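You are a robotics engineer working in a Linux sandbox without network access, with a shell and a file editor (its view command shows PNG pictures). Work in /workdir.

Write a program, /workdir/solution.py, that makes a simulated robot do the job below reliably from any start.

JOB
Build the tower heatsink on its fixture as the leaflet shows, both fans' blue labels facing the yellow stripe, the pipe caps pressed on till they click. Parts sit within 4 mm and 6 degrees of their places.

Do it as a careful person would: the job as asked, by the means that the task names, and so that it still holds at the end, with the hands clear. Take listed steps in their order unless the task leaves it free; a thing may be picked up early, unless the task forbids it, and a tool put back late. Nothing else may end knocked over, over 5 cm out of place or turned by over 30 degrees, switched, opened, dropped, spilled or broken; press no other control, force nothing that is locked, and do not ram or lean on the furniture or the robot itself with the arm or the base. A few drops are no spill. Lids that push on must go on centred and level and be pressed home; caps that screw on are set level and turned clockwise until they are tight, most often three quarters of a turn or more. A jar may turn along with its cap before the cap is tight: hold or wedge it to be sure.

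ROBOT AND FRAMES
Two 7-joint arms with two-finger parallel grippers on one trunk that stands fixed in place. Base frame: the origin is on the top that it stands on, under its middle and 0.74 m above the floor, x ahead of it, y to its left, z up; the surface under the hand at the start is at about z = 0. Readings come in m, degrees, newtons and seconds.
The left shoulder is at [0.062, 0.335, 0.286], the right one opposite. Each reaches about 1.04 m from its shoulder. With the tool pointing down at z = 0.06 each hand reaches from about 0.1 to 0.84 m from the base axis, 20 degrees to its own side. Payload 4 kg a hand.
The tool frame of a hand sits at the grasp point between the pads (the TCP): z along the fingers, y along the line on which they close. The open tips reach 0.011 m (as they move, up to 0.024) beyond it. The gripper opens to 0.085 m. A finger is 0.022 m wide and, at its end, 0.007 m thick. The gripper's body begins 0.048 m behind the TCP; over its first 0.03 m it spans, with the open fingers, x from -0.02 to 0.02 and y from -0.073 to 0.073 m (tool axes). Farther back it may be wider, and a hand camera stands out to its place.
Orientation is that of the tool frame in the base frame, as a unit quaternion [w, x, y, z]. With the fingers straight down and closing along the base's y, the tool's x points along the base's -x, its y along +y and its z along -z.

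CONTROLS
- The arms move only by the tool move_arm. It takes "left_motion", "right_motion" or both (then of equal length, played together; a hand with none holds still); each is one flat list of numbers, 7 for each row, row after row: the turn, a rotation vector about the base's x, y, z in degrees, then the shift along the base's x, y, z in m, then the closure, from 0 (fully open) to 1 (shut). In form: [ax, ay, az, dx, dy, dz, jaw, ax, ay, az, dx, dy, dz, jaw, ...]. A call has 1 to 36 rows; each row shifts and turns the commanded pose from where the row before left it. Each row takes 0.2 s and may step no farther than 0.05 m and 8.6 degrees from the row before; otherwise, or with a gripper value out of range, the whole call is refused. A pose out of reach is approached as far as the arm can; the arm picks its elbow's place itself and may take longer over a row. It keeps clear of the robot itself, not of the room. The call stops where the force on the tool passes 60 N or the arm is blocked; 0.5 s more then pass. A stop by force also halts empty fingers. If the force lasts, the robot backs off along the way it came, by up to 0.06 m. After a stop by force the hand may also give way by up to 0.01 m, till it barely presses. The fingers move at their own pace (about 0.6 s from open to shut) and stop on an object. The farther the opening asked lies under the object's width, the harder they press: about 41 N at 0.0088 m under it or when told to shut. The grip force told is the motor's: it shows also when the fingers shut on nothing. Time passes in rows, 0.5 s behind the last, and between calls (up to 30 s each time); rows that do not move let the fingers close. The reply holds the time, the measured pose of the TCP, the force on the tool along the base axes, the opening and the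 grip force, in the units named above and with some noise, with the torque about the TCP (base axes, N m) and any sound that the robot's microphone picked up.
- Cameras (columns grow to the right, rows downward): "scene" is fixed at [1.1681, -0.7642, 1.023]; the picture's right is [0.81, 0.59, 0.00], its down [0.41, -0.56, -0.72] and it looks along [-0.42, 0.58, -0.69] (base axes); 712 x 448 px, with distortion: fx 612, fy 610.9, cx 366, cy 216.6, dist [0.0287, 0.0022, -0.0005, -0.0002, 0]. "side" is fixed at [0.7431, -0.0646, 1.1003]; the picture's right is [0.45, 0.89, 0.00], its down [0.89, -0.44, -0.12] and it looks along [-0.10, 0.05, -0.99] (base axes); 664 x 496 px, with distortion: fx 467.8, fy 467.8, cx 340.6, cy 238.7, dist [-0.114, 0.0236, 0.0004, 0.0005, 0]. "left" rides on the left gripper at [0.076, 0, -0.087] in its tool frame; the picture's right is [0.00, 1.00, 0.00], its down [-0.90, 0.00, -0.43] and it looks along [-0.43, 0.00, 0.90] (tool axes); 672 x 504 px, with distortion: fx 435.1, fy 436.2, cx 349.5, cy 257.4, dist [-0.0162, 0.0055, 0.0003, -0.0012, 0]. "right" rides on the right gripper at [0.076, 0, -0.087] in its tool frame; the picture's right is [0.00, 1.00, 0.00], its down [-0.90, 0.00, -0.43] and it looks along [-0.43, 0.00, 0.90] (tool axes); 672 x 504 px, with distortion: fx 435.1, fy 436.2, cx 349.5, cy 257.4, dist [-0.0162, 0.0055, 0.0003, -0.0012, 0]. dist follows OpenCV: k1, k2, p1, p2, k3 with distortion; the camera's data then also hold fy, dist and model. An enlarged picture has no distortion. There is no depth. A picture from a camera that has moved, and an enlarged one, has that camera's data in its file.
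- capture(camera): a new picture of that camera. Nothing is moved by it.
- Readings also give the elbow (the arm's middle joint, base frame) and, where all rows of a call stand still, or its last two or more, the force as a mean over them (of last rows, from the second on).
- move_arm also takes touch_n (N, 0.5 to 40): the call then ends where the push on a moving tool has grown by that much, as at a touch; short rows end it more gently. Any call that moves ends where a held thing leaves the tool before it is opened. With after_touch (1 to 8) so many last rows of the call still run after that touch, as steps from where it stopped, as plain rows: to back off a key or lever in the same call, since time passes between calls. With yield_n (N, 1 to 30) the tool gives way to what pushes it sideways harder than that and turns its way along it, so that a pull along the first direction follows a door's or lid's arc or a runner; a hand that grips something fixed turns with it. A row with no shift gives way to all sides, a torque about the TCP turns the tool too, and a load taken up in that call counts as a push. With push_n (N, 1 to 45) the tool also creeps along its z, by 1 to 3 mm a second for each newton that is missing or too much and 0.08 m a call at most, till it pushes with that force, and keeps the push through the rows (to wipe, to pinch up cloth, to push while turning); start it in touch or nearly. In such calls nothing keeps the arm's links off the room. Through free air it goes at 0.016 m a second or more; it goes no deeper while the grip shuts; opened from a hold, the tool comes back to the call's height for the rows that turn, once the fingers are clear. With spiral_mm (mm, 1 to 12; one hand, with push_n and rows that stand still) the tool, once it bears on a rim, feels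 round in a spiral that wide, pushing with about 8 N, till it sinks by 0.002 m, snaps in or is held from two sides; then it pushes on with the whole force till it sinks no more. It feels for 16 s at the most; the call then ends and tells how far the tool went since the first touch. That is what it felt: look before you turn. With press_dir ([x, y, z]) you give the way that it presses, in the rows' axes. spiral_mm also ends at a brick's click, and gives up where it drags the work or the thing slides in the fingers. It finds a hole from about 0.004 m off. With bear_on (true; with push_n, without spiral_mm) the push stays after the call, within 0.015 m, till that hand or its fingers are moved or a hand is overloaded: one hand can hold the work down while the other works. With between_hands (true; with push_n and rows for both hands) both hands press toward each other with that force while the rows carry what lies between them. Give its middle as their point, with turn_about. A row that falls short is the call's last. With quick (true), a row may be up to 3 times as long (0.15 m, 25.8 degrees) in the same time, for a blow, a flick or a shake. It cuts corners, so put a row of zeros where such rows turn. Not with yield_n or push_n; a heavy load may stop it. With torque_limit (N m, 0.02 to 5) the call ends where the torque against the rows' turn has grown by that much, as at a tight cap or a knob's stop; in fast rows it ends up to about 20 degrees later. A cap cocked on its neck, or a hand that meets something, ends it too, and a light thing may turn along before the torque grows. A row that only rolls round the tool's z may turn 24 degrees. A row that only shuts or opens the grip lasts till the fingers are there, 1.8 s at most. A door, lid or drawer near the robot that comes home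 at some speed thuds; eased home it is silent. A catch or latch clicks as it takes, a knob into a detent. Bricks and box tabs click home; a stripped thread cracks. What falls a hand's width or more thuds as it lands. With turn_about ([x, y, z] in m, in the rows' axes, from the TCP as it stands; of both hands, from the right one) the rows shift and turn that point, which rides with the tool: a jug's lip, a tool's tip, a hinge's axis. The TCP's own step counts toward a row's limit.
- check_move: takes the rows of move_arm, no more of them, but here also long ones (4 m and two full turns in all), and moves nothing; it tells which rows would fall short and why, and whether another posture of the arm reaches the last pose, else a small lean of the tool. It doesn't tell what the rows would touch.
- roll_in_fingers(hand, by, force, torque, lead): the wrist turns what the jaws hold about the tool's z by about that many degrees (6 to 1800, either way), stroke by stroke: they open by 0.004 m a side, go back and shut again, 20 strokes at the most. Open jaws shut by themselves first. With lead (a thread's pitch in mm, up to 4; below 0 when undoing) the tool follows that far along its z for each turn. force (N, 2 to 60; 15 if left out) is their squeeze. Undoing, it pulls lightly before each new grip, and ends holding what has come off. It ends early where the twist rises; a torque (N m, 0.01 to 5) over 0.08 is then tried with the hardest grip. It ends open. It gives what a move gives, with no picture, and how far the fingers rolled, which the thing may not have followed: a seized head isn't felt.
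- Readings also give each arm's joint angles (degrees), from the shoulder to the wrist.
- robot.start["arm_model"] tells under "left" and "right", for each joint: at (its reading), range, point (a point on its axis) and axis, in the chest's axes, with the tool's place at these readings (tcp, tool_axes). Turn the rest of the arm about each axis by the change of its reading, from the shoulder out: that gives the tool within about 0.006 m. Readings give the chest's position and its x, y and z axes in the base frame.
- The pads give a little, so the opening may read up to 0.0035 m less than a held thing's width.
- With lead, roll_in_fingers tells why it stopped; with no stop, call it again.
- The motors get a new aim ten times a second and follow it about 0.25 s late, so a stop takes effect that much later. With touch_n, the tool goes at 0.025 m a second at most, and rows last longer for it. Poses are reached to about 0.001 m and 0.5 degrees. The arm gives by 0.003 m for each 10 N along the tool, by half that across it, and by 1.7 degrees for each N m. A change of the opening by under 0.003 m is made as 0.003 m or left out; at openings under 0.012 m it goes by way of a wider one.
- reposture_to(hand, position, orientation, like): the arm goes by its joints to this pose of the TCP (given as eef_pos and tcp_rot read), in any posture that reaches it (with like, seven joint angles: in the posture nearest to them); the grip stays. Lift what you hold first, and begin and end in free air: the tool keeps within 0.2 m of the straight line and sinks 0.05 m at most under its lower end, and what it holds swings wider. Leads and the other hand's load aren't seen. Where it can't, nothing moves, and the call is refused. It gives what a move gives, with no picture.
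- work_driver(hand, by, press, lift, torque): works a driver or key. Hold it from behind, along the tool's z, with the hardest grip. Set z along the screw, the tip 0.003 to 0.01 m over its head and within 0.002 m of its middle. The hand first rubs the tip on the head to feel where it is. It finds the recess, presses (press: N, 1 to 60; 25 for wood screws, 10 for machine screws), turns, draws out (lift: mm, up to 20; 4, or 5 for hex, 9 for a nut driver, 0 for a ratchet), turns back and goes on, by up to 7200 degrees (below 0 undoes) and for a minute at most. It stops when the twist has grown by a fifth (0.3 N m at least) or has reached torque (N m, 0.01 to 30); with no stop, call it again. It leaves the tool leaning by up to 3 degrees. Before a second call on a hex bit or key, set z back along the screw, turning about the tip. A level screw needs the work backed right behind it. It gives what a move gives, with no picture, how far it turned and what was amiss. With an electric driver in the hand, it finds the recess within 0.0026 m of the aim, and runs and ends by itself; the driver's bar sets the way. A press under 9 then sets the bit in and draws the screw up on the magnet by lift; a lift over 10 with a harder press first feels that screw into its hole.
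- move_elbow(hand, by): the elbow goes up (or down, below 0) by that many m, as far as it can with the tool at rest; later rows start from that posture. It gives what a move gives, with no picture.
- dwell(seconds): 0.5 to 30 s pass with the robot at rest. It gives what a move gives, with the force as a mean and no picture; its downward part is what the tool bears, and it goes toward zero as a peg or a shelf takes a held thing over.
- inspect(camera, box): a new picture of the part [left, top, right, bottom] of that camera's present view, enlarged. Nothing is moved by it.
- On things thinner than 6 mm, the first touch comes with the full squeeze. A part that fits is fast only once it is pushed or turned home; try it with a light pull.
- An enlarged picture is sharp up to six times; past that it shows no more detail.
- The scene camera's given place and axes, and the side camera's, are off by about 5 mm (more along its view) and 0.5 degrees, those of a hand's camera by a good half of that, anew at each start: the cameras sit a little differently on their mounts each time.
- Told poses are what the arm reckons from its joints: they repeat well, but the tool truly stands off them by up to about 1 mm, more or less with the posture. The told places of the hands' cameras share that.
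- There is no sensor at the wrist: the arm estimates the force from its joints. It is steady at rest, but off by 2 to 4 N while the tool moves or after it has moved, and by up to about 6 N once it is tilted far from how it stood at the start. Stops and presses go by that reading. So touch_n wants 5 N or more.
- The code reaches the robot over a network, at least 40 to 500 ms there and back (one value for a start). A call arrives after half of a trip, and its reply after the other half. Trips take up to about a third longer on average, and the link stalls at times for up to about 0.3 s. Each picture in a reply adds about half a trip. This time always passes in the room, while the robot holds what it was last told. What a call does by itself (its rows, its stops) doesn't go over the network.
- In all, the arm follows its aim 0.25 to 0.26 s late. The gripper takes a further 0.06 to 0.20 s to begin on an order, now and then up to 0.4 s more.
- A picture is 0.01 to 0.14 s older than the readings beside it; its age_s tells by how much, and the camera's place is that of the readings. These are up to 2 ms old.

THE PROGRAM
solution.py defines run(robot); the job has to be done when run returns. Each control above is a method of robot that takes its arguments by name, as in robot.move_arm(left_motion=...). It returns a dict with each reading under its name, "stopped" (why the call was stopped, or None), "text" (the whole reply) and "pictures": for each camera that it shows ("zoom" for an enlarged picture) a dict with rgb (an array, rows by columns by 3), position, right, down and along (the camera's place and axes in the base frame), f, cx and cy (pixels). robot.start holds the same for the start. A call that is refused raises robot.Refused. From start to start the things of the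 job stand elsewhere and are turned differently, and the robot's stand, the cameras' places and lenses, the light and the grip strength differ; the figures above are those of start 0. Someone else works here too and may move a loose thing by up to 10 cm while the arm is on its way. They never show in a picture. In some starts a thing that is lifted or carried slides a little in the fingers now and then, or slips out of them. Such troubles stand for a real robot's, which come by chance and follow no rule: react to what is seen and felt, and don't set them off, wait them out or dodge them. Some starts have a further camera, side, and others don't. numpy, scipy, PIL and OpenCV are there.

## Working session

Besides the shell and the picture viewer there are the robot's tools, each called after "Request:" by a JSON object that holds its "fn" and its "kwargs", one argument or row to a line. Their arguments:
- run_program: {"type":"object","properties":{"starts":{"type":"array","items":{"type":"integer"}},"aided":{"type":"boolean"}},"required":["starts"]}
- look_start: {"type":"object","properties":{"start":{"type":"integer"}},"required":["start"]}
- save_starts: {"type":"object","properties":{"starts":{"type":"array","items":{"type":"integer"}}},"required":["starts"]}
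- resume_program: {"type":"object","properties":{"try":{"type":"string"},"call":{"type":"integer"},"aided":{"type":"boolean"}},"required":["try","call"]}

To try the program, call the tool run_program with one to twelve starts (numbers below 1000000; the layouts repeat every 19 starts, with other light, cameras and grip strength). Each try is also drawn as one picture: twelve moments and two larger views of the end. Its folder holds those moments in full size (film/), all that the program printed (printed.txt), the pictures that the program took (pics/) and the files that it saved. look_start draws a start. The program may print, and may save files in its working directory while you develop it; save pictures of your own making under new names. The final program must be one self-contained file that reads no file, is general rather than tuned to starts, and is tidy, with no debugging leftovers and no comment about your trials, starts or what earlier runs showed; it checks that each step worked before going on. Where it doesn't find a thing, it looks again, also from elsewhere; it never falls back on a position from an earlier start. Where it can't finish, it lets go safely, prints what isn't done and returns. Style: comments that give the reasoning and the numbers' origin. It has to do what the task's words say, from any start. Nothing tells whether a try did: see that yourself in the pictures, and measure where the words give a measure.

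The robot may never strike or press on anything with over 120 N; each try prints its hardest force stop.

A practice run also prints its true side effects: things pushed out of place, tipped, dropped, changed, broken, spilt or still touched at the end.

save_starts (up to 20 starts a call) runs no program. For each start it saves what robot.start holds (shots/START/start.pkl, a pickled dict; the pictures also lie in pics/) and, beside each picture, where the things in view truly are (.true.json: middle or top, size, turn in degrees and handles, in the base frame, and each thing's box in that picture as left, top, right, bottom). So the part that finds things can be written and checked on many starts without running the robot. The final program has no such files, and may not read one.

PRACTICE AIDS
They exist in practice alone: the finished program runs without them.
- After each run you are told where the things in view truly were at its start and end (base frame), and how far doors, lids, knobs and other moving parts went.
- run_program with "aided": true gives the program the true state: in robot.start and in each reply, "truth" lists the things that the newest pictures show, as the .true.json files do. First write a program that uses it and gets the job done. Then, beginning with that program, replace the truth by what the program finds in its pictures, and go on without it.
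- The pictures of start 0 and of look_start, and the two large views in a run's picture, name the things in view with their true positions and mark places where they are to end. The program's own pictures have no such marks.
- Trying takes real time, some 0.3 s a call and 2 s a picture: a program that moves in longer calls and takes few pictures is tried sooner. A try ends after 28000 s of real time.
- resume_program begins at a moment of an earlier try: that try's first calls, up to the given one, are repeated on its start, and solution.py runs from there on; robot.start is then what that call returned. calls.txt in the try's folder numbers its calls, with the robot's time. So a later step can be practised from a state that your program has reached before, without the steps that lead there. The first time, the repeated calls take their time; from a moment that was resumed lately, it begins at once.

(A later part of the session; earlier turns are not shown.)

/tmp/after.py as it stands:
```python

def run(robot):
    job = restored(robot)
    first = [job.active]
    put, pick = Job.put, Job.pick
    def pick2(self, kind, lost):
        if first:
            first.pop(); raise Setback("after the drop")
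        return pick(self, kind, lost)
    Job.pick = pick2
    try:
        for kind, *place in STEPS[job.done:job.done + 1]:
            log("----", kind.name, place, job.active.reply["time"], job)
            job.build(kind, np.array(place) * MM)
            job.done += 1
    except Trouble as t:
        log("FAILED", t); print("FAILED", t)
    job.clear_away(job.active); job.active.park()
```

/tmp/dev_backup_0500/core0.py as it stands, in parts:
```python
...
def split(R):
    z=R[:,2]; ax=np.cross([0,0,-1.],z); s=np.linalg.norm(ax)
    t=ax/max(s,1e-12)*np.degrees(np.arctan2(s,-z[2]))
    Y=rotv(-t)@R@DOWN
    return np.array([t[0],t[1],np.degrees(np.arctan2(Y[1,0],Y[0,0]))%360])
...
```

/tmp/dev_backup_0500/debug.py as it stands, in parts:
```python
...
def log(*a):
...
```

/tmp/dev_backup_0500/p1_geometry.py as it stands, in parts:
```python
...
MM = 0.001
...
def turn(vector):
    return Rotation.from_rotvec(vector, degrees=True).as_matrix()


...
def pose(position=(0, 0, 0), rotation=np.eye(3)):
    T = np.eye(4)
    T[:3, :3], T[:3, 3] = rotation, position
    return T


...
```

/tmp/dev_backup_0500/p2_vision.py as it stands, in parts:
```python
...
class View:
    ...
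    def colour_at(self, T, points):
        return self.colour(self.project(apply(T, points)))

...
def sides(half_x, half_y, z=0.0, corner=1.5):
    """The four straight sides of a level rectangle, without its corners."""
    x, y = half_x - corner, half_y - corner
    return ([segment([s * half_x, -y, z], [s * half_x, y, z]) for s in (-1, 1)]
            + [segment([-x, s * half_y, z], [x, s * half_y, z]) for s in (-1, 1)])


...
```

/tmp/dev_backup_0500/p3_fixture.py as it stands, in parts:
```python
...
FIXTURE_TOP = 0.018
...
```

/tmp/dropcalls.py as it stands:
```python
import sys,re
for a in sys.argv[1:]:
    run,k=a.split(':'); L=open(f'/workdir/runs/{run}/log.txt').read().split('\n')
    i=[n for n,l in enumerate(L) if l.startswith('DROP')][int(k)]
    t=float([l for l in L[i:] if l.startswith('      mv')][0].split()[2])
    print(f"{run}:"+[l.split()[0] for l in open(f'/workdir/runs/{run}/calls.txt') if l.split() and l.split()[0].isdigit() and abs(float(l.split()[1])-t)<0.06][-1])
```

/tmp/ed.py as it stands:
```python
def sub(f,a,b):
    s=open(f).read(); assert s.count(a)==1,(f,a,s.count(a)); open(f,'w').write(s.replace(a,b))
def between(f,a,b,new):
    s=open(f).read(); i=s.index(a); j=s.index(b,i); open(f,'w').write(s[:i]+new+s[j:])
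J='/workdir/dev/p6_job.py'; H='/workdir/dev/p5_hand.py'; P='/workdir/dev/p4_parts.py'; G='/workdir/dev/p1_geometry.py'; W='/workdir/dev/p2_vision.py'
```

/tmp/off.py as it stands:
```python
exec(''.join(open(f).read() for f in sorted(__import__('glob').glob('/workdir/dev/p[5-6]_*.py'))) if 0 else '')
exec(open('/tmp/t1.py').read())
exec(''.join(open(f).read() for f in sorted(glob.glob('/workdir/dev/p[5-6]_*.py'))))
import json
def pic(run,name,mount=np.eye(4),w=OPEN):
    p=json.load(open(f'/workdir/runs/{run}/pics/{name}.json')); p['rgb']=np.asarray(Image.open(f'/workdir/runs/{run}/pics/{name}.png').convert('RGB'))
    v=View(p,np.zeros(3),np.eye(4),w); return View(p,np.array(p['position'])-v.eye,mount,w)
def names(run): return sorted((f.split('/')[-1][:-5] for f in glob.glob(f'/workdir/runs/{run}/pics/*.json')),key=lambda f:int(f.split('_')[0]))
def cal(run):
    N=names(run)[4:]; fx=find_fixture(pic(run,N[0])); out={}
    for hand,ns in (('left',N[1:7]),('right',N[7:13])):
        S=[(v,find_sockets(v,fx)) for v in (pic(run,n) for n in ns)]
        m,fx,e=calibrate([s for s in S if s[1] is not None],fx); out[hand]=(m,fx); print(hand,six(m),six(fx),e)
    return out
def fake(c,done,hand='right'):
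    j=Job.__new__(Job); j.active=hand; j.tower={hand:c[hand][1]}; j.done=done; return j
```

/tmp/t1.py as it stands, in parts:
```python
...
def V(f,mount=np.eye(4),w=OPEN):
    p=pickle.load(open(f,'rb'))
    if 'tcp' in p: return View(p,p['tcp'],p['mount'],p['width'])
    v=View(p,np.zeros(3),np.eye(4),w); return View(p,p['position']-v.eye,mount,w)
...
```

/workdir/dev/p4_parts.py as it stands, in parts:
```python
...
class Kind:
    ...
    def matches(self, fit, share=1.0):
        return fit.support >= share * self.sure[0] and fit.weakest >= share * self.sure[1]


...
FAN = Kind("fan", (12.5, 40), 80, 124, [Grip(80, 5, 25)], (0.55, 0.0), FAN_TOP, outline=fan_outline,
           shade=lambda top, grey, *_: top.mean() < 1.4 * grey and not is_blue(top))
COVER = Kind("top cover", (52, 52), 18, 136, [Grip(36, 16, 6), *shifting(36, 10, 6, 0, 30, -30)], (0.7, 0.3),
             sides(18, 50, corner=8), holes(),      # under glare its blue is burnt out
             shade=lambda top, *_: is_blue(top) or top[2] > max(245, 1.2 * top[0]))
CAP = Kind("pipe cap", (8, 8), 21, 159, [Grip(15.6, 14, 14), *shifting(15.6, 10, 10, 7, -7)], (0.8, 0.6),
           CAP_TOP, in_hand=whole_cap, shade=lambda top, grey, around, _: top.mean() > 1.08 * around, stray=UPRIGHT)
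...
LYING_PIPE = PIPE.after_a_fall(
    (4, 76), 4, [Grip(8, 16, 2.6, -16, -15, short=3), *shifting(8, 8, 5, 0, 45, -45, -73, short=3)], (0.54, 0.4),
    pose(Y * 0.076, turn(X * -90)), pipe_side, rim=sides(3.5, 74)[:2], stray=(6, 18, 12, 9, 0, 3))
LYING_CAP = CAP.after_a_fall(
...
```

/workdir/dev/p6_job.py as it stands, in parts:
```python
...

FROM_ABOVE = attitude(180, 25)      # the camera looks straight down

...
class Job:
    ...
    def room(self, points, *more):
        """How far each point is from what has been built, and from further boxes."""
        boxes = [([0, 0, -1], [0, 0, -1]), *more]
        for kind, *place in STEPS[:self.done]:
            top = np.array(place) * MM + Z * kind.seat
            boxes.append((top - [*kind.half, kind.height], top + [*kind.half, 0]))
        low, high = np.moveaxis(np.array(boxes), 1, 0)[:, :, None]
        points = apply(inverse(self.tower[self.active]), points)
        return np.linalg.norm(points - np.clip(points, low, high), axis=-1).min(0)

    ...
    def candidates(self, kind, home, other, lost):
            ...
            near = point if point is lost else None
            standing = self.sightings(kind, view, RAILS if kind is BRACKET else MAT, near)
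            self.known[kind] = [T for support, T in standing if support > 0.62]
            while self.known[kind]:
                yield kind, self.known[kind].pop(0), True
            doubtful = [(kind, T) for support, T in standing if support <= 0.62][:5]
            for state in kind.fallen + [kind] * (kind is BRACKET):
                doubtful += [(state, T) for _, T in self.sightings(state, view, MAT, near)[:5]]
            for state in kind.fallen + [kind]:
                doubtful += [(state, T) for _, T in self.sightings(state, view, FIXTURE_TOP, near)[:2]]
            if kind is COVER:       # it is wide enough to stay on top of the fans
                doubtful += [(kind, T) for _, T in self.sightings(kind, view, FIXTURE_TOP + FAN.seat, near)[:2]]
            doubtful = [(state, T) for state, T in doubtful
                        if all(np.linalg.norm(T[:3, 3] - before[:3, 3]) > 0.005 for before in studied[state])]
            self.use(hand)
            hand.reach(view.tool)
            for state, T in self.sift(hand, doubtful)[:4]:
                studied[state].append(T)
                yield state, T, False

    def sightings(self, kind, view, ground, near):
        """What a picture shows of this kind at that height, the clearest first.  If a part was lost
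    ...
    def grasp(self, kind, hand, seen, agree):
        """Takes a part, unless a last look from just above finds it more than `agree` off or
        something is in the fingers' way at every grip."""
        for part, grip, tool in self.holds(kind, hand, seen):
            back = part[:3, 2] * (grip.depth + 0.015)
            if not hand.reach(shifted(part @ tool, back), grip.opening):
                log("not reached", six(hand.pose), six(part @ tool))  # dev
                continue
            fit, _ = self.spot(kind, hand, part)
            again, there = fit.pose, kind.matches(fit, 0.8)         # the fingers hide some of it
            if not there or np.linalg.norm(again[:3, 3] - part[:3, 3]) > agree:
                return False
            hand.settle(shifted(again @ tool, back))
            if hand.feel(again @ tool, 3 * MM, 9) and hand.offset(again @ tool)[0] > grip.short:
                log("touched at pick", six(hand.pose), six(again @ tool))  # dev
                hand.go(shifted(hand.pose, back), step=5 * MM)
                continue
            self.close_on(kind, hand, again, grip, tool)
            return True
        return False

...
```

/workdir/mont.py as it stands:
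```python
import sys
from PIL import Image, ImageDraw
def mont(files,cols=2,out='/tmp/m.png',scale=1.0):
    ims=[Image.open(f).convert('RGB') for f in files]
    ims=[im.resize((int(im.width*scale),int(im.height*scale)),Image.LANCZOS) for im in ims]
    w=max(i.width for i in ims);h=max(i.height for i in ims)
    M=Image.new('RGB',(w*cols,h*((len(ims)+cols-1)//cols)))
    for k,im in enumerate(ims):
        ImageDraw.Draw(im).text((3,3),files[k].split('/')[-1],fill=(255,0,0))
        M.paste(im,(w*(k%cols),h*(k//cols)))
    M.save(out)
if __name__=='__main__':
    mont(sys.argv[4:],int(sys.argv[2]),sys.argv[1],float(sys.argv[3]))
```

View /tmp/m.png

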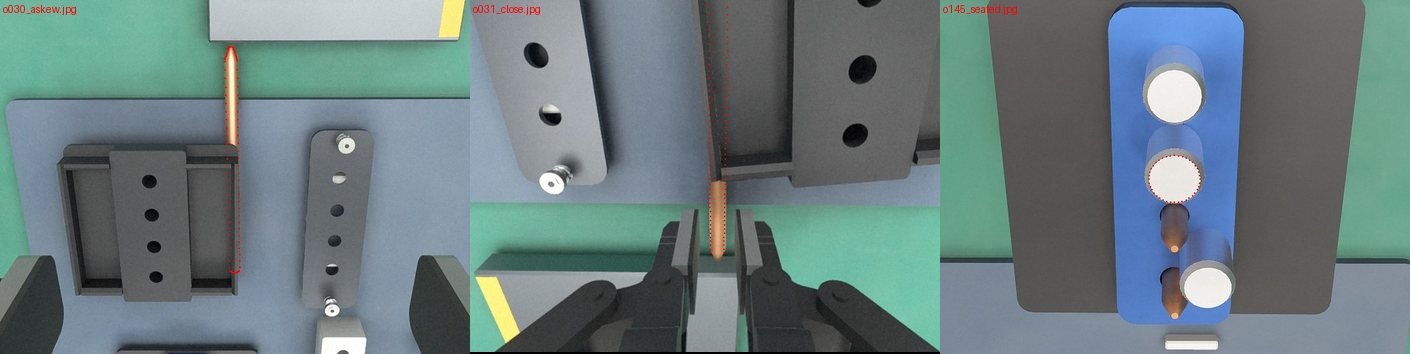

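```bash
cd /workdir && cat > /tmp/a.py <<'E'
exec(open('/tmp/off.py').read())
import re
R=[]
for f in sorted(glob.glob('/workdir/runs/*/log.txt')):
    d=os.path.dirname(f)
    if int(d.split('/')[-1][:3])<44: continue
    for l in open(f):
        m=re.match(r'askew heat pipe True \[.*\] (\d) \[(.*)\] q (\S+)/(\S+) #(\d+)',l)
        if m and float(m.group(3))>0.5:
            s=np.array(m.group(2).split(),float); T=pose(s[:3]*MM,turn(s[3:])); n=int(m.group(5)); out=[]
            for k in range(n-int(m.group(1))+1,n+1):
                if not os.path.exists(d+f'/v{k:03d}.pkl'): continue
                v=V(d+f'/v{k:03d}.pkl')
                spots = np.array([[x, y, 0] for x in (-0.6, 0.6) for y in (-0.55, 0, 0.55)]) * [*LYING_PIPE.half, 0]
                t=np.median(v.colour_at(T,spots),0); out.append(round(float((t[1]-t[2])/t[0]),2))
            print(d.split('/')[-1],s[:3],m.group(3),out)
E
python3 /tmp/a.py | tail -60
```

```text
060_start101 [485.7 -94.    4.6] 0.71 [0.19, 0.23, 0.23]
060_start101 [485.5 -94.1   4.2] 0.74 [0.23, 0.22, 0.23]
060_start101 [485.7 -94.2   4.7] 0.70 [0.22, 0.22, 0.21]
060_start101 [485.6 -94.1   4.5] 0.71 [0.22, 0.23, 0.22]
060_start101 [485.7 -94.1   4.5] 0.72 [0.22, 0.23, 0.23]
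060_start101 [485.4 -94.1   4.2] 0.75 [0.19, 0.23, 0.23]
060_start101 [485.6 -94.1   4.6] 0.72 [0.14, 0.23, 0.23]
060_start102 [659.6  40.4  14.9] 0.72 [0.22, 0.22, 0.2]
060_start102 [659.2  40.3  14.4] 0.69 [0.21, 0.22, 0.2]
060_start102 [518.3  88.4  19.8] 0.83 [0.2, 0.18, 0.18]
060_start102 [404.   -0.1   1.5] 0.67 [0.22, 0.21, 0.22]
060_start102 [659.7  40.4  16.7] 0.76 [0.18, 0.22, 0.19]
060_start102 [659.5  40.5  14.6] 0.74 [0.21, 0.21, 0.21]
060_start102 [659.7  40.5  14.7] 0.83 [0.21, 0.23, 0.21]
060_start102 [404.5   1.4   1.9] 0.63 [0.23, 0.23, 0.22]
060_start102 [634.1  50.3  24.2] 0.68 [0.19, 0.2, 0.2]
060_start102 [634.4  50.6  23.2] 0.76 [0.2, 0.19, 0.21]
060_start102 [657.7  39.1  14.4] 0.65 [0.19, 0.19, 0.19]
060_start102 [658.5  39.   13.6] 0.70 [0.2, 0.21, 0.2]
060_start102 [658.1  39.5  16.2] 0.74 [0.19, 0.19, 0.2]
060_start102 [635.2  51.1  23.3] 0.76 [0.2, 0.2, 0.22]
060_start102 [657.9  39.   15. ] 0.62 [0.19, 0.2, 0.2]
060_start102 [634.6  50.7  23.7] 0.72 [0.2, 0.2, 0.2]
060_start102 [657.8  38.9  14.8] 0.64 [0.19, 0.2, 0.21]
060_start102 [635.5  51.1  22.9] 0.61 [0.2, 0.19, 0.21]
060_start103 [381.8   0.1  11.8] 0.84 [0.23, 0.25, 0.24]
060_start103 [ 599.4 -122.6    1.7] 0.77 [0.24, 0.23, 0.22]
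060_start103 [446.9  17.4  20.3] 0.83 [0.22, 0.22, 0.22]
060_start104 [289.   20.9   2.4] 0.89 [0.21, 0.22, 0.22]
060_start104 [351.6  -0.5   1.7] 0.79 [0.22, 0.23, 0.22]
060_start104 [349.9 -23.9   2.1] 0.75 [0.23, 0.23, 0.22]
060_start104 [450.9  88.   23.5] 0.88 [0.21, 0.2, 0.2]
060_start104 [481.9 -31.4  46.6] 0.82 [0.2, 0.19, 0.21]
060_start104 [354.    2.    1.9] 0.68 [0.23, 0.23, 0.22]
060_start105 [467.2  92.2  19.7] 0.84 [0.19, 0.18, 0.21]
060_start105 [352.6   0.7   2.2] 0.70 [0.22, 0.21, 0.21]
060_start105 [446.9  65.2  21.8] 0.86 [0.21, 0.19, 0.19]
060_start105 [452.1  25.1  21.3] 0.93 [0.21, 0.2, 0.2]
060_start106 [452.6 -47.4  20.9] 0.95 [0.22, 0.23, 0.22]
060_start106 [476.8  88.3  19.2] 0.88 [0.22, 0.21, 0.22]
060_start106 [351.8   2.8   1.5] 0.58 [0.24, 0.24, 0.23]
060_start106 [474.4 -94.   18.3] 0.90 [0.2, 0.21, 0.23]
060_start106 [352.    3.    1.1] 0.55 [0.24, 0.23, 0.24]
060_start106 [351.8   1.4   0.7] 0.56 [0.24, 0.23, 0.24]
060_start106 [352.   3.   1.] 0.55 [0.25, 0.24, 0.23]
060_start106 [351.9   3.1   1.4] 0.59 [0.25, 0.23, 0.23]
060_start106 [351.8   2.9   1.2] 0.58 [0.23, 0.25, 0.24]
060_start106 [441.8  57.8  21. ] 0.95 [0.24, 0.23, 0.21]
060_start107 [410.3 -61.6   5.5] 0.76 [0.23, 0.24, 0.25]
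060_start107 [410.5 -69.8  13.3] 0.80 [0.24, 0.25, 0.26]
061_start101 [484.3 -93.8   4.8] 0.85 [0.14, 0.22, 0.22]
061_start101 [353.3   1.    3.7] 0.79 [0.24, 0.25, 0.24]
061_start101 [353.4  38.4   3.2] 0.94 [0.25, 0.25, 0.25]
062_start102 [656.9  40.4  15.7] 0.86 [0.2, 0.19, 0.2]
062_start102 [403.6  -0.3   2.9] 0.74 [0.23, 0.24, 0.22]
081_start123 [ 443.5 -160.2    8.9] 0.71 [0.09, 0.21, 0.28]
081_start123 [561.   -1.9  17.5] 0.70 [0.58, 0.58, 0.54]
081_start123 [564.1   0.5  19.3] 0.65 [0.57, 0.58, 0.53]
081_start123 [560.9  -1.8  17. ] 0.66 [0.57, 0.56, 0.54]
081_start124 [380.5 -25.6  14.2] 0.78 [0.24, 0.25, 0.25]
```

```bash
cd /workdir && cat > /tmp/e6.py <<'E'
exec(open('/tmp/ed.py').read())
sub(P,'''pipe_side, rim=sides(3.5, 74)[:2], stray=(6, 18, 12, 9, 0, 3))''','''pipe_side, rim=sides(3.5, 74)[:2], stray=(6, 18, 12, 9, 0, 3),
    shade=lambda top, *_: top[1] - top[2] < 0.4 * top[0])       # copper gives about 0.2, the yellow stripe 0.55''')
sub(J,'''kind.matches(fit, 0.8)''','''kind.matches(fit, 0.7)''')
between(J,'''            for state in kind.fallen + [kind]:
''','''            doubtful = [(state, T) for state, T in doubtful
''','''            for above in [0] + ON_TOWER.get(kind, []):
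                for state in kind.fallen + [kind]:
                    doubtful += [(state, T) for _, T in self.sightings(state, view, FIXTURE_TOP + above, near)[:2]]
''')
sub(J,'''FROM_ABOVE = attitude''','''# Heights above the fixture at which the last parts can come to rest on the tower after a fall.
RIDGE = 0.009                       # the cover's blue ridge above its plate
ON_TOWER = {COVER: [FAN.seat], CAP: [COVER.seat - RIDGE / 2]}

FROM_ABOVE = attitude''')
sub(J,'''            boxes.append((top - [*kind.half, kind.height], top + [*kind.half, 0]))''','''            boxes.append((top - [*kind.half, kind.height], top + [*kind.half, -RIDGE * (kind is COVER)]))''')
E
python3 /tmp/e6.py && grep -n DROP runs/081_start12[036]/log.txt | cut -c1-100 && C=$(python3 /tmp/dropcalls.py 081_start120:2 081_start126:2 081_start123:0) && echo $C && python3 /tmp/mkcase.py $C && python3 build.py dev/cases.py /tmp/after.py
```

```text
runs/081_start120/log.txt:48:DROP base block 0.74 from [ 584.9 -194.9   30.8] at [500.4   0.6  67.8]
runs/081_start120/log.txt:378:DROP fin pack 0.73 from [581.3 191.1  20.2] at [500.7  44.4 208.4] 
runs/081_start120/log.txt:559:DROP pipe cap 0.74 from [ 584.8 -370.3   27. ] at [499.7  11.3 212.9] 
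runs/081_start123/log.txt:97:DROP heat pipe 0.13 from [ 519.5 -290.3  158. ] at [ 485.  -121.   335.
runs/081_start126/log.txt:201:DROP fan cradle 0.3 from [ 445.9 -190.4   32.6] at [535.2 -62.5 248.2]
runs/081_start126/log.txt:441:DROP fan 0.16 from [534.9 349.1  85.4] at [524.7 194.5 262.9]  thud
runs/081_start126/log.txt:662:DROP pipe cap 0.75 from [ 635.8 -370.6   27. ] at [551.8  12.  212.7] 
081_start120:472 081_start126:576 081_start123:99
081_start120:472 1126.1 step 16
081_start126:576 1451.6 step 16
081_start123:99 237.9 step 2
1635 lines
```

Request:
{"fn": "resume_program", "kwargs": {
  "try": "081_start120",
  "call": 472
}}

```text
start 120: the program ran to its end; ended at 1267 s after 61 calls; force stops 0; side effects: none; picture: runs/082_start120/film.png
truly, at the start (base frame, m): base block middle [0.585, -0.195, 0.018], turned 90.0 degrees; spring bracket middle [0.51, -0.195, 0.021], turned 90.0 degrees; fan cradle middle [0.395, -0.19, 0.021], turned 90.0 degrees; tower fan middle [0.57, 0.35, 0.046], turned 90.0 degrees; tower fan middle [0.485, 0.35, 0.046], turned 90.0 degrees; fin pack middle [0.581, 0.19, 0.013], turned 90.0 degrees; fin pack middle [0.507, 0.19, 0.013], turned 90.0 degrees; fin pack middle [0.433, 0.19, 0.013], turned 90.0 degrees; fin pack middle [0.359, 0.19, 0.013], turned 90.0 degrees; fin pack middle [0.385, 0.35, 0.013], turned 90.0 degrees; top cover middle [0.41, -0.35, 0.015], turned 90.0 degrees; short heat pipe middle [0.52, -0.41, 0.082], turned 90.0 degrees; short heat pipe middle [0.52, -0.37, 0.082], turned 90.0 degrees; short heat pipe middle [0.52, -0.33, 0.082], turned 90.0 degrees; short heat pipe middle [0.52, -0.29, 0.082], turned 90.0 degrees; pipe cap middle [0.585, -0.41, 0.017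], turned 90.0 degrees
truly, at the end (base frame, m): base block middle [0.5, 0.0, 0.03], turned 90.0 degrees; spring bracket middle [0.5, 0.001, 0.049], turned 89.0 degrees; fan cradle middle [0.501, 0.0, 0.06], turned 90.0 degrees; tower fan middle [0.536, 0.001, 0.102], turned 90.0 degrees; tower fan middle [0.466, 0.001, 0.102], turned 89.0 degrees; fin pack middle [0.5, 0.0, 0.121], turned 90.0 degrees; fin pack middle [0.5, 0.0, 0.135], turned 90.0 degrees; fin pack middle [0.501, 0.0, 0.107], turned 90.0 degrees; fin pack middle [0.501, 0.001, 0.093], turned 90.0 degrees; fin pack middle [0.501, 0.001, 0.079], turned 90.0 degrees; top cover middle [0.5, 0.001, 0.145], turned 89.0 degrees; short heat pipe middle [0.5, -0.033, 0.098], turned 101.0 degrees; short heat pipe middle [0.5, -0.011, 0.098], turned 101.0 degrees; short heat pipe middle [0.5, 0.033, 0.098], turned 101.0 degrees; short heat pipe middle [0.5, 0.011, 0.098], turned 101.0 degrees; pipe cap middle [0.5, 0.033, 0.166], turned 90.0 degrees
Setback: after the drop
```

Request:
{"fn": "resume_program", "kwargs": {
  "try": "081_start126",
  "call": 576
}}

```text
start 126: the program ran to its end; ended at 1706 s after 116 calls; force stops 0; side effects: none; picture: runs/083_start126/film.png
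truly, at the start (base frame, m): base block middle [0.635, -0.195, 0.018], turned 90.0 degrees; spring bracket middle [0.56, -0.195, 0.021], turned 90.0 degrees; fan cradle middle [0.445, -0.19, 0.021], turned 90.0 degrees; tower fan middle [0.62, 0.35, 0.046], turned 90.0 degrees; tower fan middle [0.535, 0.35, 0.046], turned 90.0 degrees; fin pack middle [0.631, 0.19, 0.013], turned 90.0 degrees; fin pack middle [0.557, 0.19, 0.013], turned 90.0 degrees; fin pack middle [0.483, 0.19, 0.013], turned 90.0 degrees; fin pack middle [0.409, 0.19, 0.013], turned 90.0 degrees; fin pack middle [0.435, 0.35, 0.013], turned 90.0 degrees; top cover middle [0.46, -0.35, 0.015], turned 90.0 degrees; short heat pipe middle [0.57, -0.41, 0.082], turned 90.0 degrees; short heat pipe middle [0.57, -0.37, 0.082], turned 90.0 degrees; short heat pipe middle [0.57, -0.33, 0.082], turned 90.0 degrees; short heat pipe middle [0.57, -0.29, 0.082], turned 90.0 degrees; pipe cap middle [0.635, -0.41, 0.017], turned 90.0 degrees
truly, at the end (base frame, m): base block middle [0.55, 0.0, 0.03], turned 90.0 degrees; spring bracket middle [0.55, -0.001, 0.049], turned 90.0 degrees; fan cradle middle [0.551, 0.0, 0.06], turned 91.0 degrees; tower fan middle [0.586, 0.001, 0.102], turned 91.0 degrees; tower fan middle [0.516, 0.0, 0.102], turned 91.0 degrees; fin pack middle [0.55, -0.001, 0.135], turned 91.0 degrees; fin pack middle [0.551, -0.001, 0.079], turned 91.0 degrees; fin pack middle [0.55, -0.001, 0.121], turned 91.0 degrees; fin pack middle [0.55, -0.001, 0.107], turned 91.0 degrees; fin pack middle [0.551, -0.001, 0.093], turned 91.0 degrees; top cover middle [0.551, -0.001, 0.145], turned 91.0 degrees; short heat pipe middle [0.55, -0.012, 0.098], turned 101.0 degrees; short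 heat pipe middle [0.551, -0.034, 0.098], turned 101.0 degrees; short heat pipe middle [0.55, 0.032, 0.098], turned 101.0 degrees; short heat pipe middle [0.55, 0.01, 0.098], turned 102.0 degrees; pipe cap middle [0.55, 0.032, 0.166], turned 90.0 degrees
Setback: after the drop
Setback: the pipe cap could not be made out in the fingers
```

Request:
{"fn": "resume_program", "kwargs": {
  "try": "081_start123",
  "call": 99
}}

```text
start 123: the program ran to its end; ended at 402 s after 63 calls; force stops 0; side effects: none; picture: runs/084_start123/film.png
truly, at the start (base frame, m): base block middle [0.585, -0.195, 0.018], turned 90.0 degrees; spring bracket middle [0.51, -0.195, 0.021], turned 90.0 degrees; fan cradle middle [0.395, -0.19, 0.021], turned 90.0 degrees; tower fan middle [0.57, 0.35, 0.046], turned 90.0 degrees; tower fan middle [0.485, 0.35, 0.046], turned 90.0 degrees; fin pack middle [0.581, 0.19, 0.013], turned 90.0 degrees; fin pack middle [0.507, 0.19, 0.013], turned 90.0 degrees; fin pack middle [0.433, 0.19, 0.013], turned 90.0 degrees; fin pack middle [0.359, 0.19, 0.013], turned 90.0 degrees; fin pack middle [0.385, 0.35, 0.013], turned 90.0 degrees; top cover middle [0.41, -0.35, 0.015], turned 90.0 degrees; short heat pipe middle [0.52, -0.41, 0.082], turned 90.0 degrees; short heat pipe middle [0.52, -0.37, 0.082], turned 90.0 degrees; short heat pipe middle [0.52, -0.33, 0.082], turned 90.0 degrees; short heat pipe middle [0.52, -0.29, 0.082], turned 90.0 degrees; pipe cap middle [0.585, -0.41, 0.017], turned 90.0 degrees
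truly, at the end (base frame, m): base block middle [0.5, 0.0, 0.03], turned 90.0 degrees; spring bracket middle [0.51, -0.195, 0.021], turned 90.0 degrees; fan cradle middle [0.397, -0.191, 0.021], turned 93.0 degrees; tower fan middle [0.57, 0.35, 0.046], turned 90.0 degrees; tower fan middle [0.485, 0.35, 0.046], turned 90.0 degrees; fin pack middle [0.581, 0.19, 0.013], turned 90.0 degrees; fin pack middle [0.507, 0.19, 0.013], turned 90.0 degrees; fin pack middle [0.433, 0.19, 0.013], turned 90.0 degrees; fin pack middle [0.359, 0.19, 0.013], turned 90.0 degrees; fin pack middle [0.385, 0.35, 0.013], turned 90.0 degrees; top cover middle [0.41, -0.35, 0.015], turned 90.0 degrees; short heat pipe middle [0.52, -0.41, 0.082], turned 90.0 degrees; short heat pipe middle [0.5, 0.011, 0.098], turned 90.0 degrees; short heat pipe middle [0.501, 0.033, 0.098], turned 90.0 degrees; short heat pipe middle [0.444, -0.159, 0.01], turned 1.0 degrees; pipe cap middle [0.585, -0.41, 0.017], turned 90.0 degrees
Setback: after the drop
Setback: the right hand met something on its way down
```

```bash
cd /workdir; for r in runs/08[2-4]_*; do echo "== $r"; grep -v "      mv" $r/log.txt | grep -v "survey\|press" | cut -c1-150 | head -40; done
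```

```text
== runs/082_start120
---- pipe cap [0, 11, 0] 1126.1
TROUBLE after the drop [500.   11.4 250.3 127.6 126.9   0. ]
seated pipe cap [3.  4.2 0.  0.  0.  0. ] q 0.23/0.00 #1
seated pipe cap [ 4.3 -2.9  0.   0.   0.   0. ] q 0.35/0.30 #2
seated pipe cap [3.  3.6 0.  0.  0.  0. ] q 0.28/0.00 #3
sift pipe cap [8. 8.] [ 502.1 -162.5   27.     0.     0.     0. ] [ 500.9 -167.4    5.8    0.     0.     0. ] q 0.40/0.30 #5
sift pipe cap [8. 8.] [620.4 125.8  27.    0.    0.    0. ] [609.5 116.8  61.9   0.    0.    0. ] q 0.25/0.20 #6
sift pipe cap [8. 8.] [674.7   4.1  27.    0.    0.    0. ] [683.2   4.1   3.4   0.    0.    0. ] q 0.25/0.10 #7
sift pipe cap [ 7.8 10.5] [621.8 135.8  13.8   0.   -0.   -0.1] [ 621.   132.9   16.3    0.1   18.9 -177.8] q 0.46/0.17 #8
sift pipe cap [ 7.8 10.5] [ 503.9 -161.    13.9    0.     0.    90.2] [ 506.3 -159.    15.1   13.3  -12.8  -82.2] q 0.29/0.05 #9
sift pipe cap [8. 8.] [560.7  73.9  39.    0.    0.    0. ] [565.9  76.8  -1.5   0.    0.    0. ] q 0.45/0.40 #10
sift pipe cap [ 7.8 10.5] [537.  -33.7 157.2   0.    0.   82.4] [541.3 -39.4 127.4   2.2  -2.  -97.5] q 0.66/0.31 #11
sift pipe cap [ 7.8 10.5] [ 507.7 -101.7  157.3    0.     0.    90. ] [509.4 -99.2 164.5   0.6  -0.5 -90. ] q 0.36/0.06 #12
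sift pipe cap [8. 8.] [541.4 -33.8 170.5   0.    0.    0. ] [541.4 -33.4 171.6   0.    0.    0. ] q 0.53/0.40 #13
askew pipe cap True [537.  -33.7 157.2   0.    0.   82.4] 3 [539.5 -34.9 153.5   0.7  -0.7 -97.6] q 0.92/0.90 #16
close pipe cap [539.8 -34.7 153.5   0.8  -0.8 -97.4] q 0.96/1.00 #17
held pipe cap [ 0.  -0.1 -0.3 -0.1  0.4 -0. ] q 0.86/0.80 #18
entry False 4.4 [ 0.  -1.4  3.5]
seat True 1.7 [ 1.9 -2.   2.2] [ 0.2  0.1  1.7 -0.1  0.   0. ]
on cap 0.3 0
seated pipe cap [ 0.3 -0.   0.   0.   0.   0. ] q 1.00/1.00 #19
== runs/083_start126
---- pipe cap [0, 11, 0] 1451.6
TROUBLE after the drop [551.9  11.5 249.2 127.1 127.1  -0.4]
seated pipe cap [-2.2  4.1 -0.   0.   0.   0. ] q 0.35/0.20 #1
seated pipe cap [ 4.  -2.2 -0.   0.   0.   0. ] q 0.22/0.00 #2
seated pipe cap [-1.9  4.1 -0.   0.   0.   0. ] q 0.32/0.10 #3
sift pipe cap [8. 8.] [615.4  73.9  27.    0.    0.    0. ] [620.4  81.6 -19.8   0.    0.    0. ] q 0.38/0.40 #5
sift pipe cap [8. 8.] [ 553.3 -155.    27.     0.     0.     0. ] [ 552.7 -161.5   13.1    0.     0.     0. ] q 0.28/0.10 #6
sift pipe cap [8. 8.] [491.7  75.8  27.    0.    0.    0. ] [483.6  80.5 -17.    0.    0.    0. ] q 0.25/0.20 #7
sift pipe cap [8. 8.] [670.2 127.3  27.    0.    0.    0. ] [660.4 116.7  65.1   0.    0.    0. ] q 0.25/0.20 #8
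sift pipe cap [ 7.8 10.5] [674.2 136.4  13.8   0.    0.  179.5] [675.1 137.6   9.8   0.4  15.6 175.9] q 0.50/0.17 #9
sift pipe cap [ 7.8 10.5] [ 556.  -158.1   13.9    0.     0.    90.3] [ 568.  -157.4   16.8    2.2   -2.4  -88.5] q 0.32/0.00 #10
sift pipe cap [ 7.8 10.5] [ 570.3 -161.9   13.8   -0.    -0.    90. ] [ 558.3 -156.8   18.2   10.1  -10.5  -84.5] q 0.34/0.03 #11
sift pipe cap [8. 8.] [ 551.3 -157.3   27.     0.     0.     0. ] [ 550.9 -166.5    4.7    0.     0.     0. ] q 0.30/0.00 #12
sift pipe cap [8. 8.] [613.2  71.9  39.    0.    0.    0. ] [618.   77.7   0.4   0.    0.    0. ] q 0.47/0.40 #13
sift pipe cap [8. 8.] [493.7  74.6  39.    0.    0.    0. ] [486.7  80.2  -0.3   0.    0.    0. ] q 0.30/0.30 #14
sift pipe cap [ 7.8 10.5] [542.1 -17.4 157.4  -0.   -0.   -0.2] [541.  -16.5 145.3  15.3   0.4  -1.1] q 0.33/0.03 #15
sift pipe cap [ 7.8 10.5] [ 558.9 -100.   157.4   -0.    -0.    89.5] [558.5 -96.6 166.3  -0.5  -0.5  90. ] q 0.36/0.22 #16
sift pipe cap [8. 8.] [561.4 -23.1 170.5   0.    0.    0. ] [561.2 -22.7 175.6   0.    0.    0. ] q 1.00/1.00 #17
sift pipe cap [8. 8.] [562.5 -39.7 170.5   0.    0.    0. ] [561.2 -22.6 176.    0.    0.    0. ] q 1.00/1.00 #18
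askew pipe cap False [561.4 -23.1 170.5   0.    0.    0. ] 3 [561.2 -23.  175.    0.    0.    0. ] q 1.00/1.00 #21
close pipe cap [561.1 -23.3 175.    0.    0.    0. ] q 1.00/1.00 #22
held pipe cap [ 0.1  0.1  1.8 -0.   0.9 -0. ] q 0.71/0.50 #23
held pipe cap [ 0.1  0.1  1.8 -0.   1.1 -0. ] q 0.68/0.40 #24
TROUBLE the pipe cap could not be made out in the fingers [521.9   9.7 234.3 127.3 127.3  -0.2]
close pipe cap [ 560.6 -164.5   27.     0.     0.   -90. ] q 0.23/0.20 #26
askew pipe cap False [ 554.2 -156.4   27.     0.     0.     0. ] 3 [ 552.2 -159.4    4.9    0.     0.     0. ] q 0.12/0.03 #29
sift pipe cap [8. 8.] [ 569.8 -157.5   27.     0.     0.     0. ] [ 570.  -153.    37.5    0.     0.     0. ] q 0.28/0.30 #30
sift pipe cap [8. 8.] [491.3 -69.7  27.    0.    0.    0. ] [497.5 -66.6  58.4   0.    0.    0. ] q 0.28/0.20 #31
sift pipe cap [ 7.8 10.5] [ 553.5 -163.1   13.8   -0.    -0.    91.7] [ 558.2 -164.4   -3.1   12.6  -12.6  -84.1] q 0.30/0.00 #32
sift pipe cap [8. 8.] [ 552.1 -159.2   27.     0.     0.     0. ] [ 550.4 -169.1   -4.8    0.     0.     0. ] q 0.29/0.10 #33
sift pipe cap [8. 8.] [494.  -68.3  39.    0.    0.    0. ] [499.8 -65.4  70.2   0.    0.    0. ] q 0.45/0.30 #34
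sift pipe cap [8. 8.] [591. -67.  39.   0.   0.   0.] [611.9 -67.3  53.4   0.    0.    0. ] q 0.33/0.20 #35
sift pipe cap [ 7.8 10.5] [584.8 -58.  157.2   0.    0.   90.6] [582.5 -44.1 140.6  -0.3  -0.3  90.9] q 0.33/0.00 #36
sift pipe cap [ 7.8 10.5] [519.9 -59.2 157.3   0.    0.   91.2] [518.2 -43.4 161.8  12.5 -11.9 -87.2] q 0.34/0.00 #37
sift pipe cap [8. 8.] [593.6 -55.8 170.5   0.    0.    0. ] [598.7 -57.9 134.1   0.    0.    0. ] q 0.30/0.20 #38
sift pipe cap [8. 8.] [564.6 -41.3 170.5   0.    0.    0. ] [551.4 -34.9 130.3   0.    0.    0. ] q 0.25/0.00 #39
close pipe cap [ 636.2 -330.5   27.     0.     0.     0. ] q 1.00/1.00 #41
close pipe cap [ 635.9 -330.5   27.     0.     0.     0. ] q 1.00/1.00 #42
held pipe cap [ 0.   0.   0.2  0.   0.2 -0. ] q 1.00/1.00 #43
entry False 6.2 [-1.1 -1.5 -1.8]
== runs/084_start123
---- heat pipe [0, 11, 0] 237.9
TROUBLE after the drop [ 485.6 -120.2  354.3 -127.4 -127.    -0. ]
seated heat pipe [ 0. -0.  0.  0.  0.  0.] q 0.00/0.00 #1
seated heat pipe [2.4 3.5 0.  0.  0.  0. ] q 0.10/0.06 #2
seated heat pipe [-1.4 -1.9  0.   0.   0.   0. ] q 0.20/0.18 #3
sift heat pipe [ 4. 76.] [ 445.  -156.7   10.     0.     0.     1.5] [ 443.  -158.5    6.1   -9.    -0.3    1.7] q 0.71/0.50 #5
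askew heat pipe True [ 445.  -156.7   10.     0.     0.     1.5] 3 [ 443.6 -160.4    8.7    1.2   -0.     0.8] q 0.68/0.46 #8
not reached [ 443.  -140.4   95.2  119.   120.9  -13.8] [ 443.3 -138.6   29.8  119.1  120.7  -14.4]
not reached [ 442.3 -156.8   96.1  126.   128.    -0.5] [ 443.6 -160.8   27.7 -125.8 -127.6   -1.3]
close heat pipe [ 443.8 -160.4    8.7    1.2   -0.     0.6] q 0.23/0.24 #9
close heat pipe [ 519.4 -370.4  158.     0.     0.     0. ] q 0.96/0.89 #11
close heat pipe [ 519.4 -370.2  158.     0.     0.     0. ] q 0.96/0.89 #12
held heat pipe [-0.  -0.3  0.2  0.2 -0.2  0. ] q 1.00/1.00 #13
entry False 8.1 [ 1.  -0.5  0.6]
seat True -0.6 [ 0.6 -2.4  1.6] [ 0.4  0.2 -0.6 -0.3  0.2  0. ]
seated heat pipe [0.3 0.8 0.  0.  0.  0. ] q 0.98/1.00 #14
```

```bash
cd /workdir/runs && python3 ../mont.py /tmp/m.png 3 0.7 083_start126/o022_close.jpg 083_start126/o023_held.jpg 083_start126/o024_held.jpg 083_start126/o043_held.jpg 083_start126/o044_seated.jpg 083_start126/film/11*.png; sed -n "$(grep -n '#22' 083_start126/log.txt | cut -d: -f1),+24p" 083_start126/log.txt | cut -c1-190
```

```text
close pipe cap [561.1 -23.3 175.    0.    0.    0. ] q 1.00/1.00 #22
      mv r 1537.6 [561.7 -24.  214.9] d [ 0.6 -0.7  0.9] F [ 0.3 -0.3 -0.8] w 29.6 q [ 21  44 -23  61  16  78  49]  
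      mv r 1540.3 [561.8 -24.1 185.5] d [ 0.7 -0.8  0.5] F [-1.  -0.3 -1.3] w 29.6 q [ 21  46 -23  64  17  74  48] {'touch_n': 9} 
      mv r 1542.3 [560.9 -24.3 186.3] d [-0.2 -1.   1.3] F [-1.4 -1.7 -0.5] w 14.8 q [ 21  46 -23  64  17  74  48]  
      mv r 1544.0 [561.2 -23.5 216.5] d [ 0.1 -0.2  1.5] F [-0.4 -1.5 -0.5] w 14.8 q [ 21  44 -23  61  16  78  49]  
      mv r 1545.9 [551.9   9.8 214.5] d [ 0.2 -0.6  1.3] F [-0.7 -0.9 -0.5] w 14.8 q [ 25  46 -23  58  16  79  46]  
held pipe cap [ 0.1  0.1  1.8 -0.   0.9 -0. ] q 0.71/0.50 #23
      mv r 1547.9 [521.9   9.7 234.3] d [ 0.2 -0.7  1.1] F [ 0.2 -1.  -0.5] w 14.8 q [ 25  42 -23  62  16  79  44]  
held pipe cap [ 0.1  0.1  1.8 -0.   1.1 -0. ] q 0.68/0.40 #24
TROUBLE the pipe cap could not be made out in the fingers [521.9   9.7 234.3 127.3 127.3  -0.2]
      mv r 1549.5 [522.6   8.9 235.2] d [ 0.7 -0.8  0.9] F [-0.6 -1.1 -0.3] w 14.8 q [ 25  42 -23  62  16  79  44]  
      mv r 1551.2 [561.4 -25.3 227.5] d [ 0.3 -1.2  1. ] F [ 0.3 -0.7 -0.6] w 14.8 q [ 21  44 -23  59  16  80  49]  
      mv r 1552.8 [561.4 -24.9 221.5] d [ 0.3 -0.8  1. ] F [ 0.3 -0.6 -0.1] w 14.8 q [ 21  44 -23  60  16  79  49] {'touch_n': 10} 
      mv r 1556.7 [561.4 -24.3 197.8] d [ 0.3 -0.2 27.3] F [-1.2 -0.3  0.5] w 14.8 q [ 21  45 -23  63  16  75  48] {'touch_n': 6} ["stopped in row 16 (right hand): the force on the tool chan
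      mv r 1558.5 [561.4 -24.4 197.9] d [ 0.  -0.1  0.1] F [-0.9 -0.3 -0.3] w 29.6 q [ 21  45 -23  63  16  75  48]  
      mv r 1561.2 [561.2 -25.3 237.9] d [-0.3 -1.   0. ] F [-1. -1.  0.] w 29.6 q [ 21  43 -23  58  16  81  49]  ['heard: thud']
      mv r 1562.6 [561.  -25.7 257.4] d [-0.2 -0.4 -0.5] F [ 1.  -1.6 -1.4] w 29.6 q [ 21  43 -23  56  15  84  50]  
      mv r 1564.5 [561.1 -25.8 257.3] d [-0.1 -0.5 -0.6] F [ 1.  -1.7 -1.5] w 85.2 q [ 21  43 -23  56  15  84  50]  
      mv r 1570.8 [533.3 -24.2 338.2] d [ 0.2 -0.9 -0.4] F [ 0.6 -1.  -1.3] w 85.2 q [ 42  21   0  80  19  61 -48]  
survey pipe cap [8. 8.] [ 554.2 -156.4   27.     0.     0.     0. ] q 0.65/0.60
survey pipe cap [8. 8.] [ 569.8 -157.5   27.     0.     0.     0. ] q 0.60/0.60
survey pipe cap [8. 8.] [491.3 -69.7  27.    0.    0.    0. ] q 0.45/0.40
      mv r 1574.3 [ 589.3 -156.9  224.1] d [ 0.1 -0.5 -0.9] F [-0.6  0.2 -0.5] w 85.2 q [ 17  38  -3  69   2  74 -19]  
      mv r 1578.8 [ 588.9 -157.1  140.6] d [-0.3 -0.7 -0.4] F [-0.6 -0.8 -0.8] w 85.2 q [ 17  42  -2  76   2  62 -19] {'touch_n': 10} 
close pipe cap [ 560.6 -164.5   27.     0.     0.   -90. ] q 0.23/0.20 #26
```

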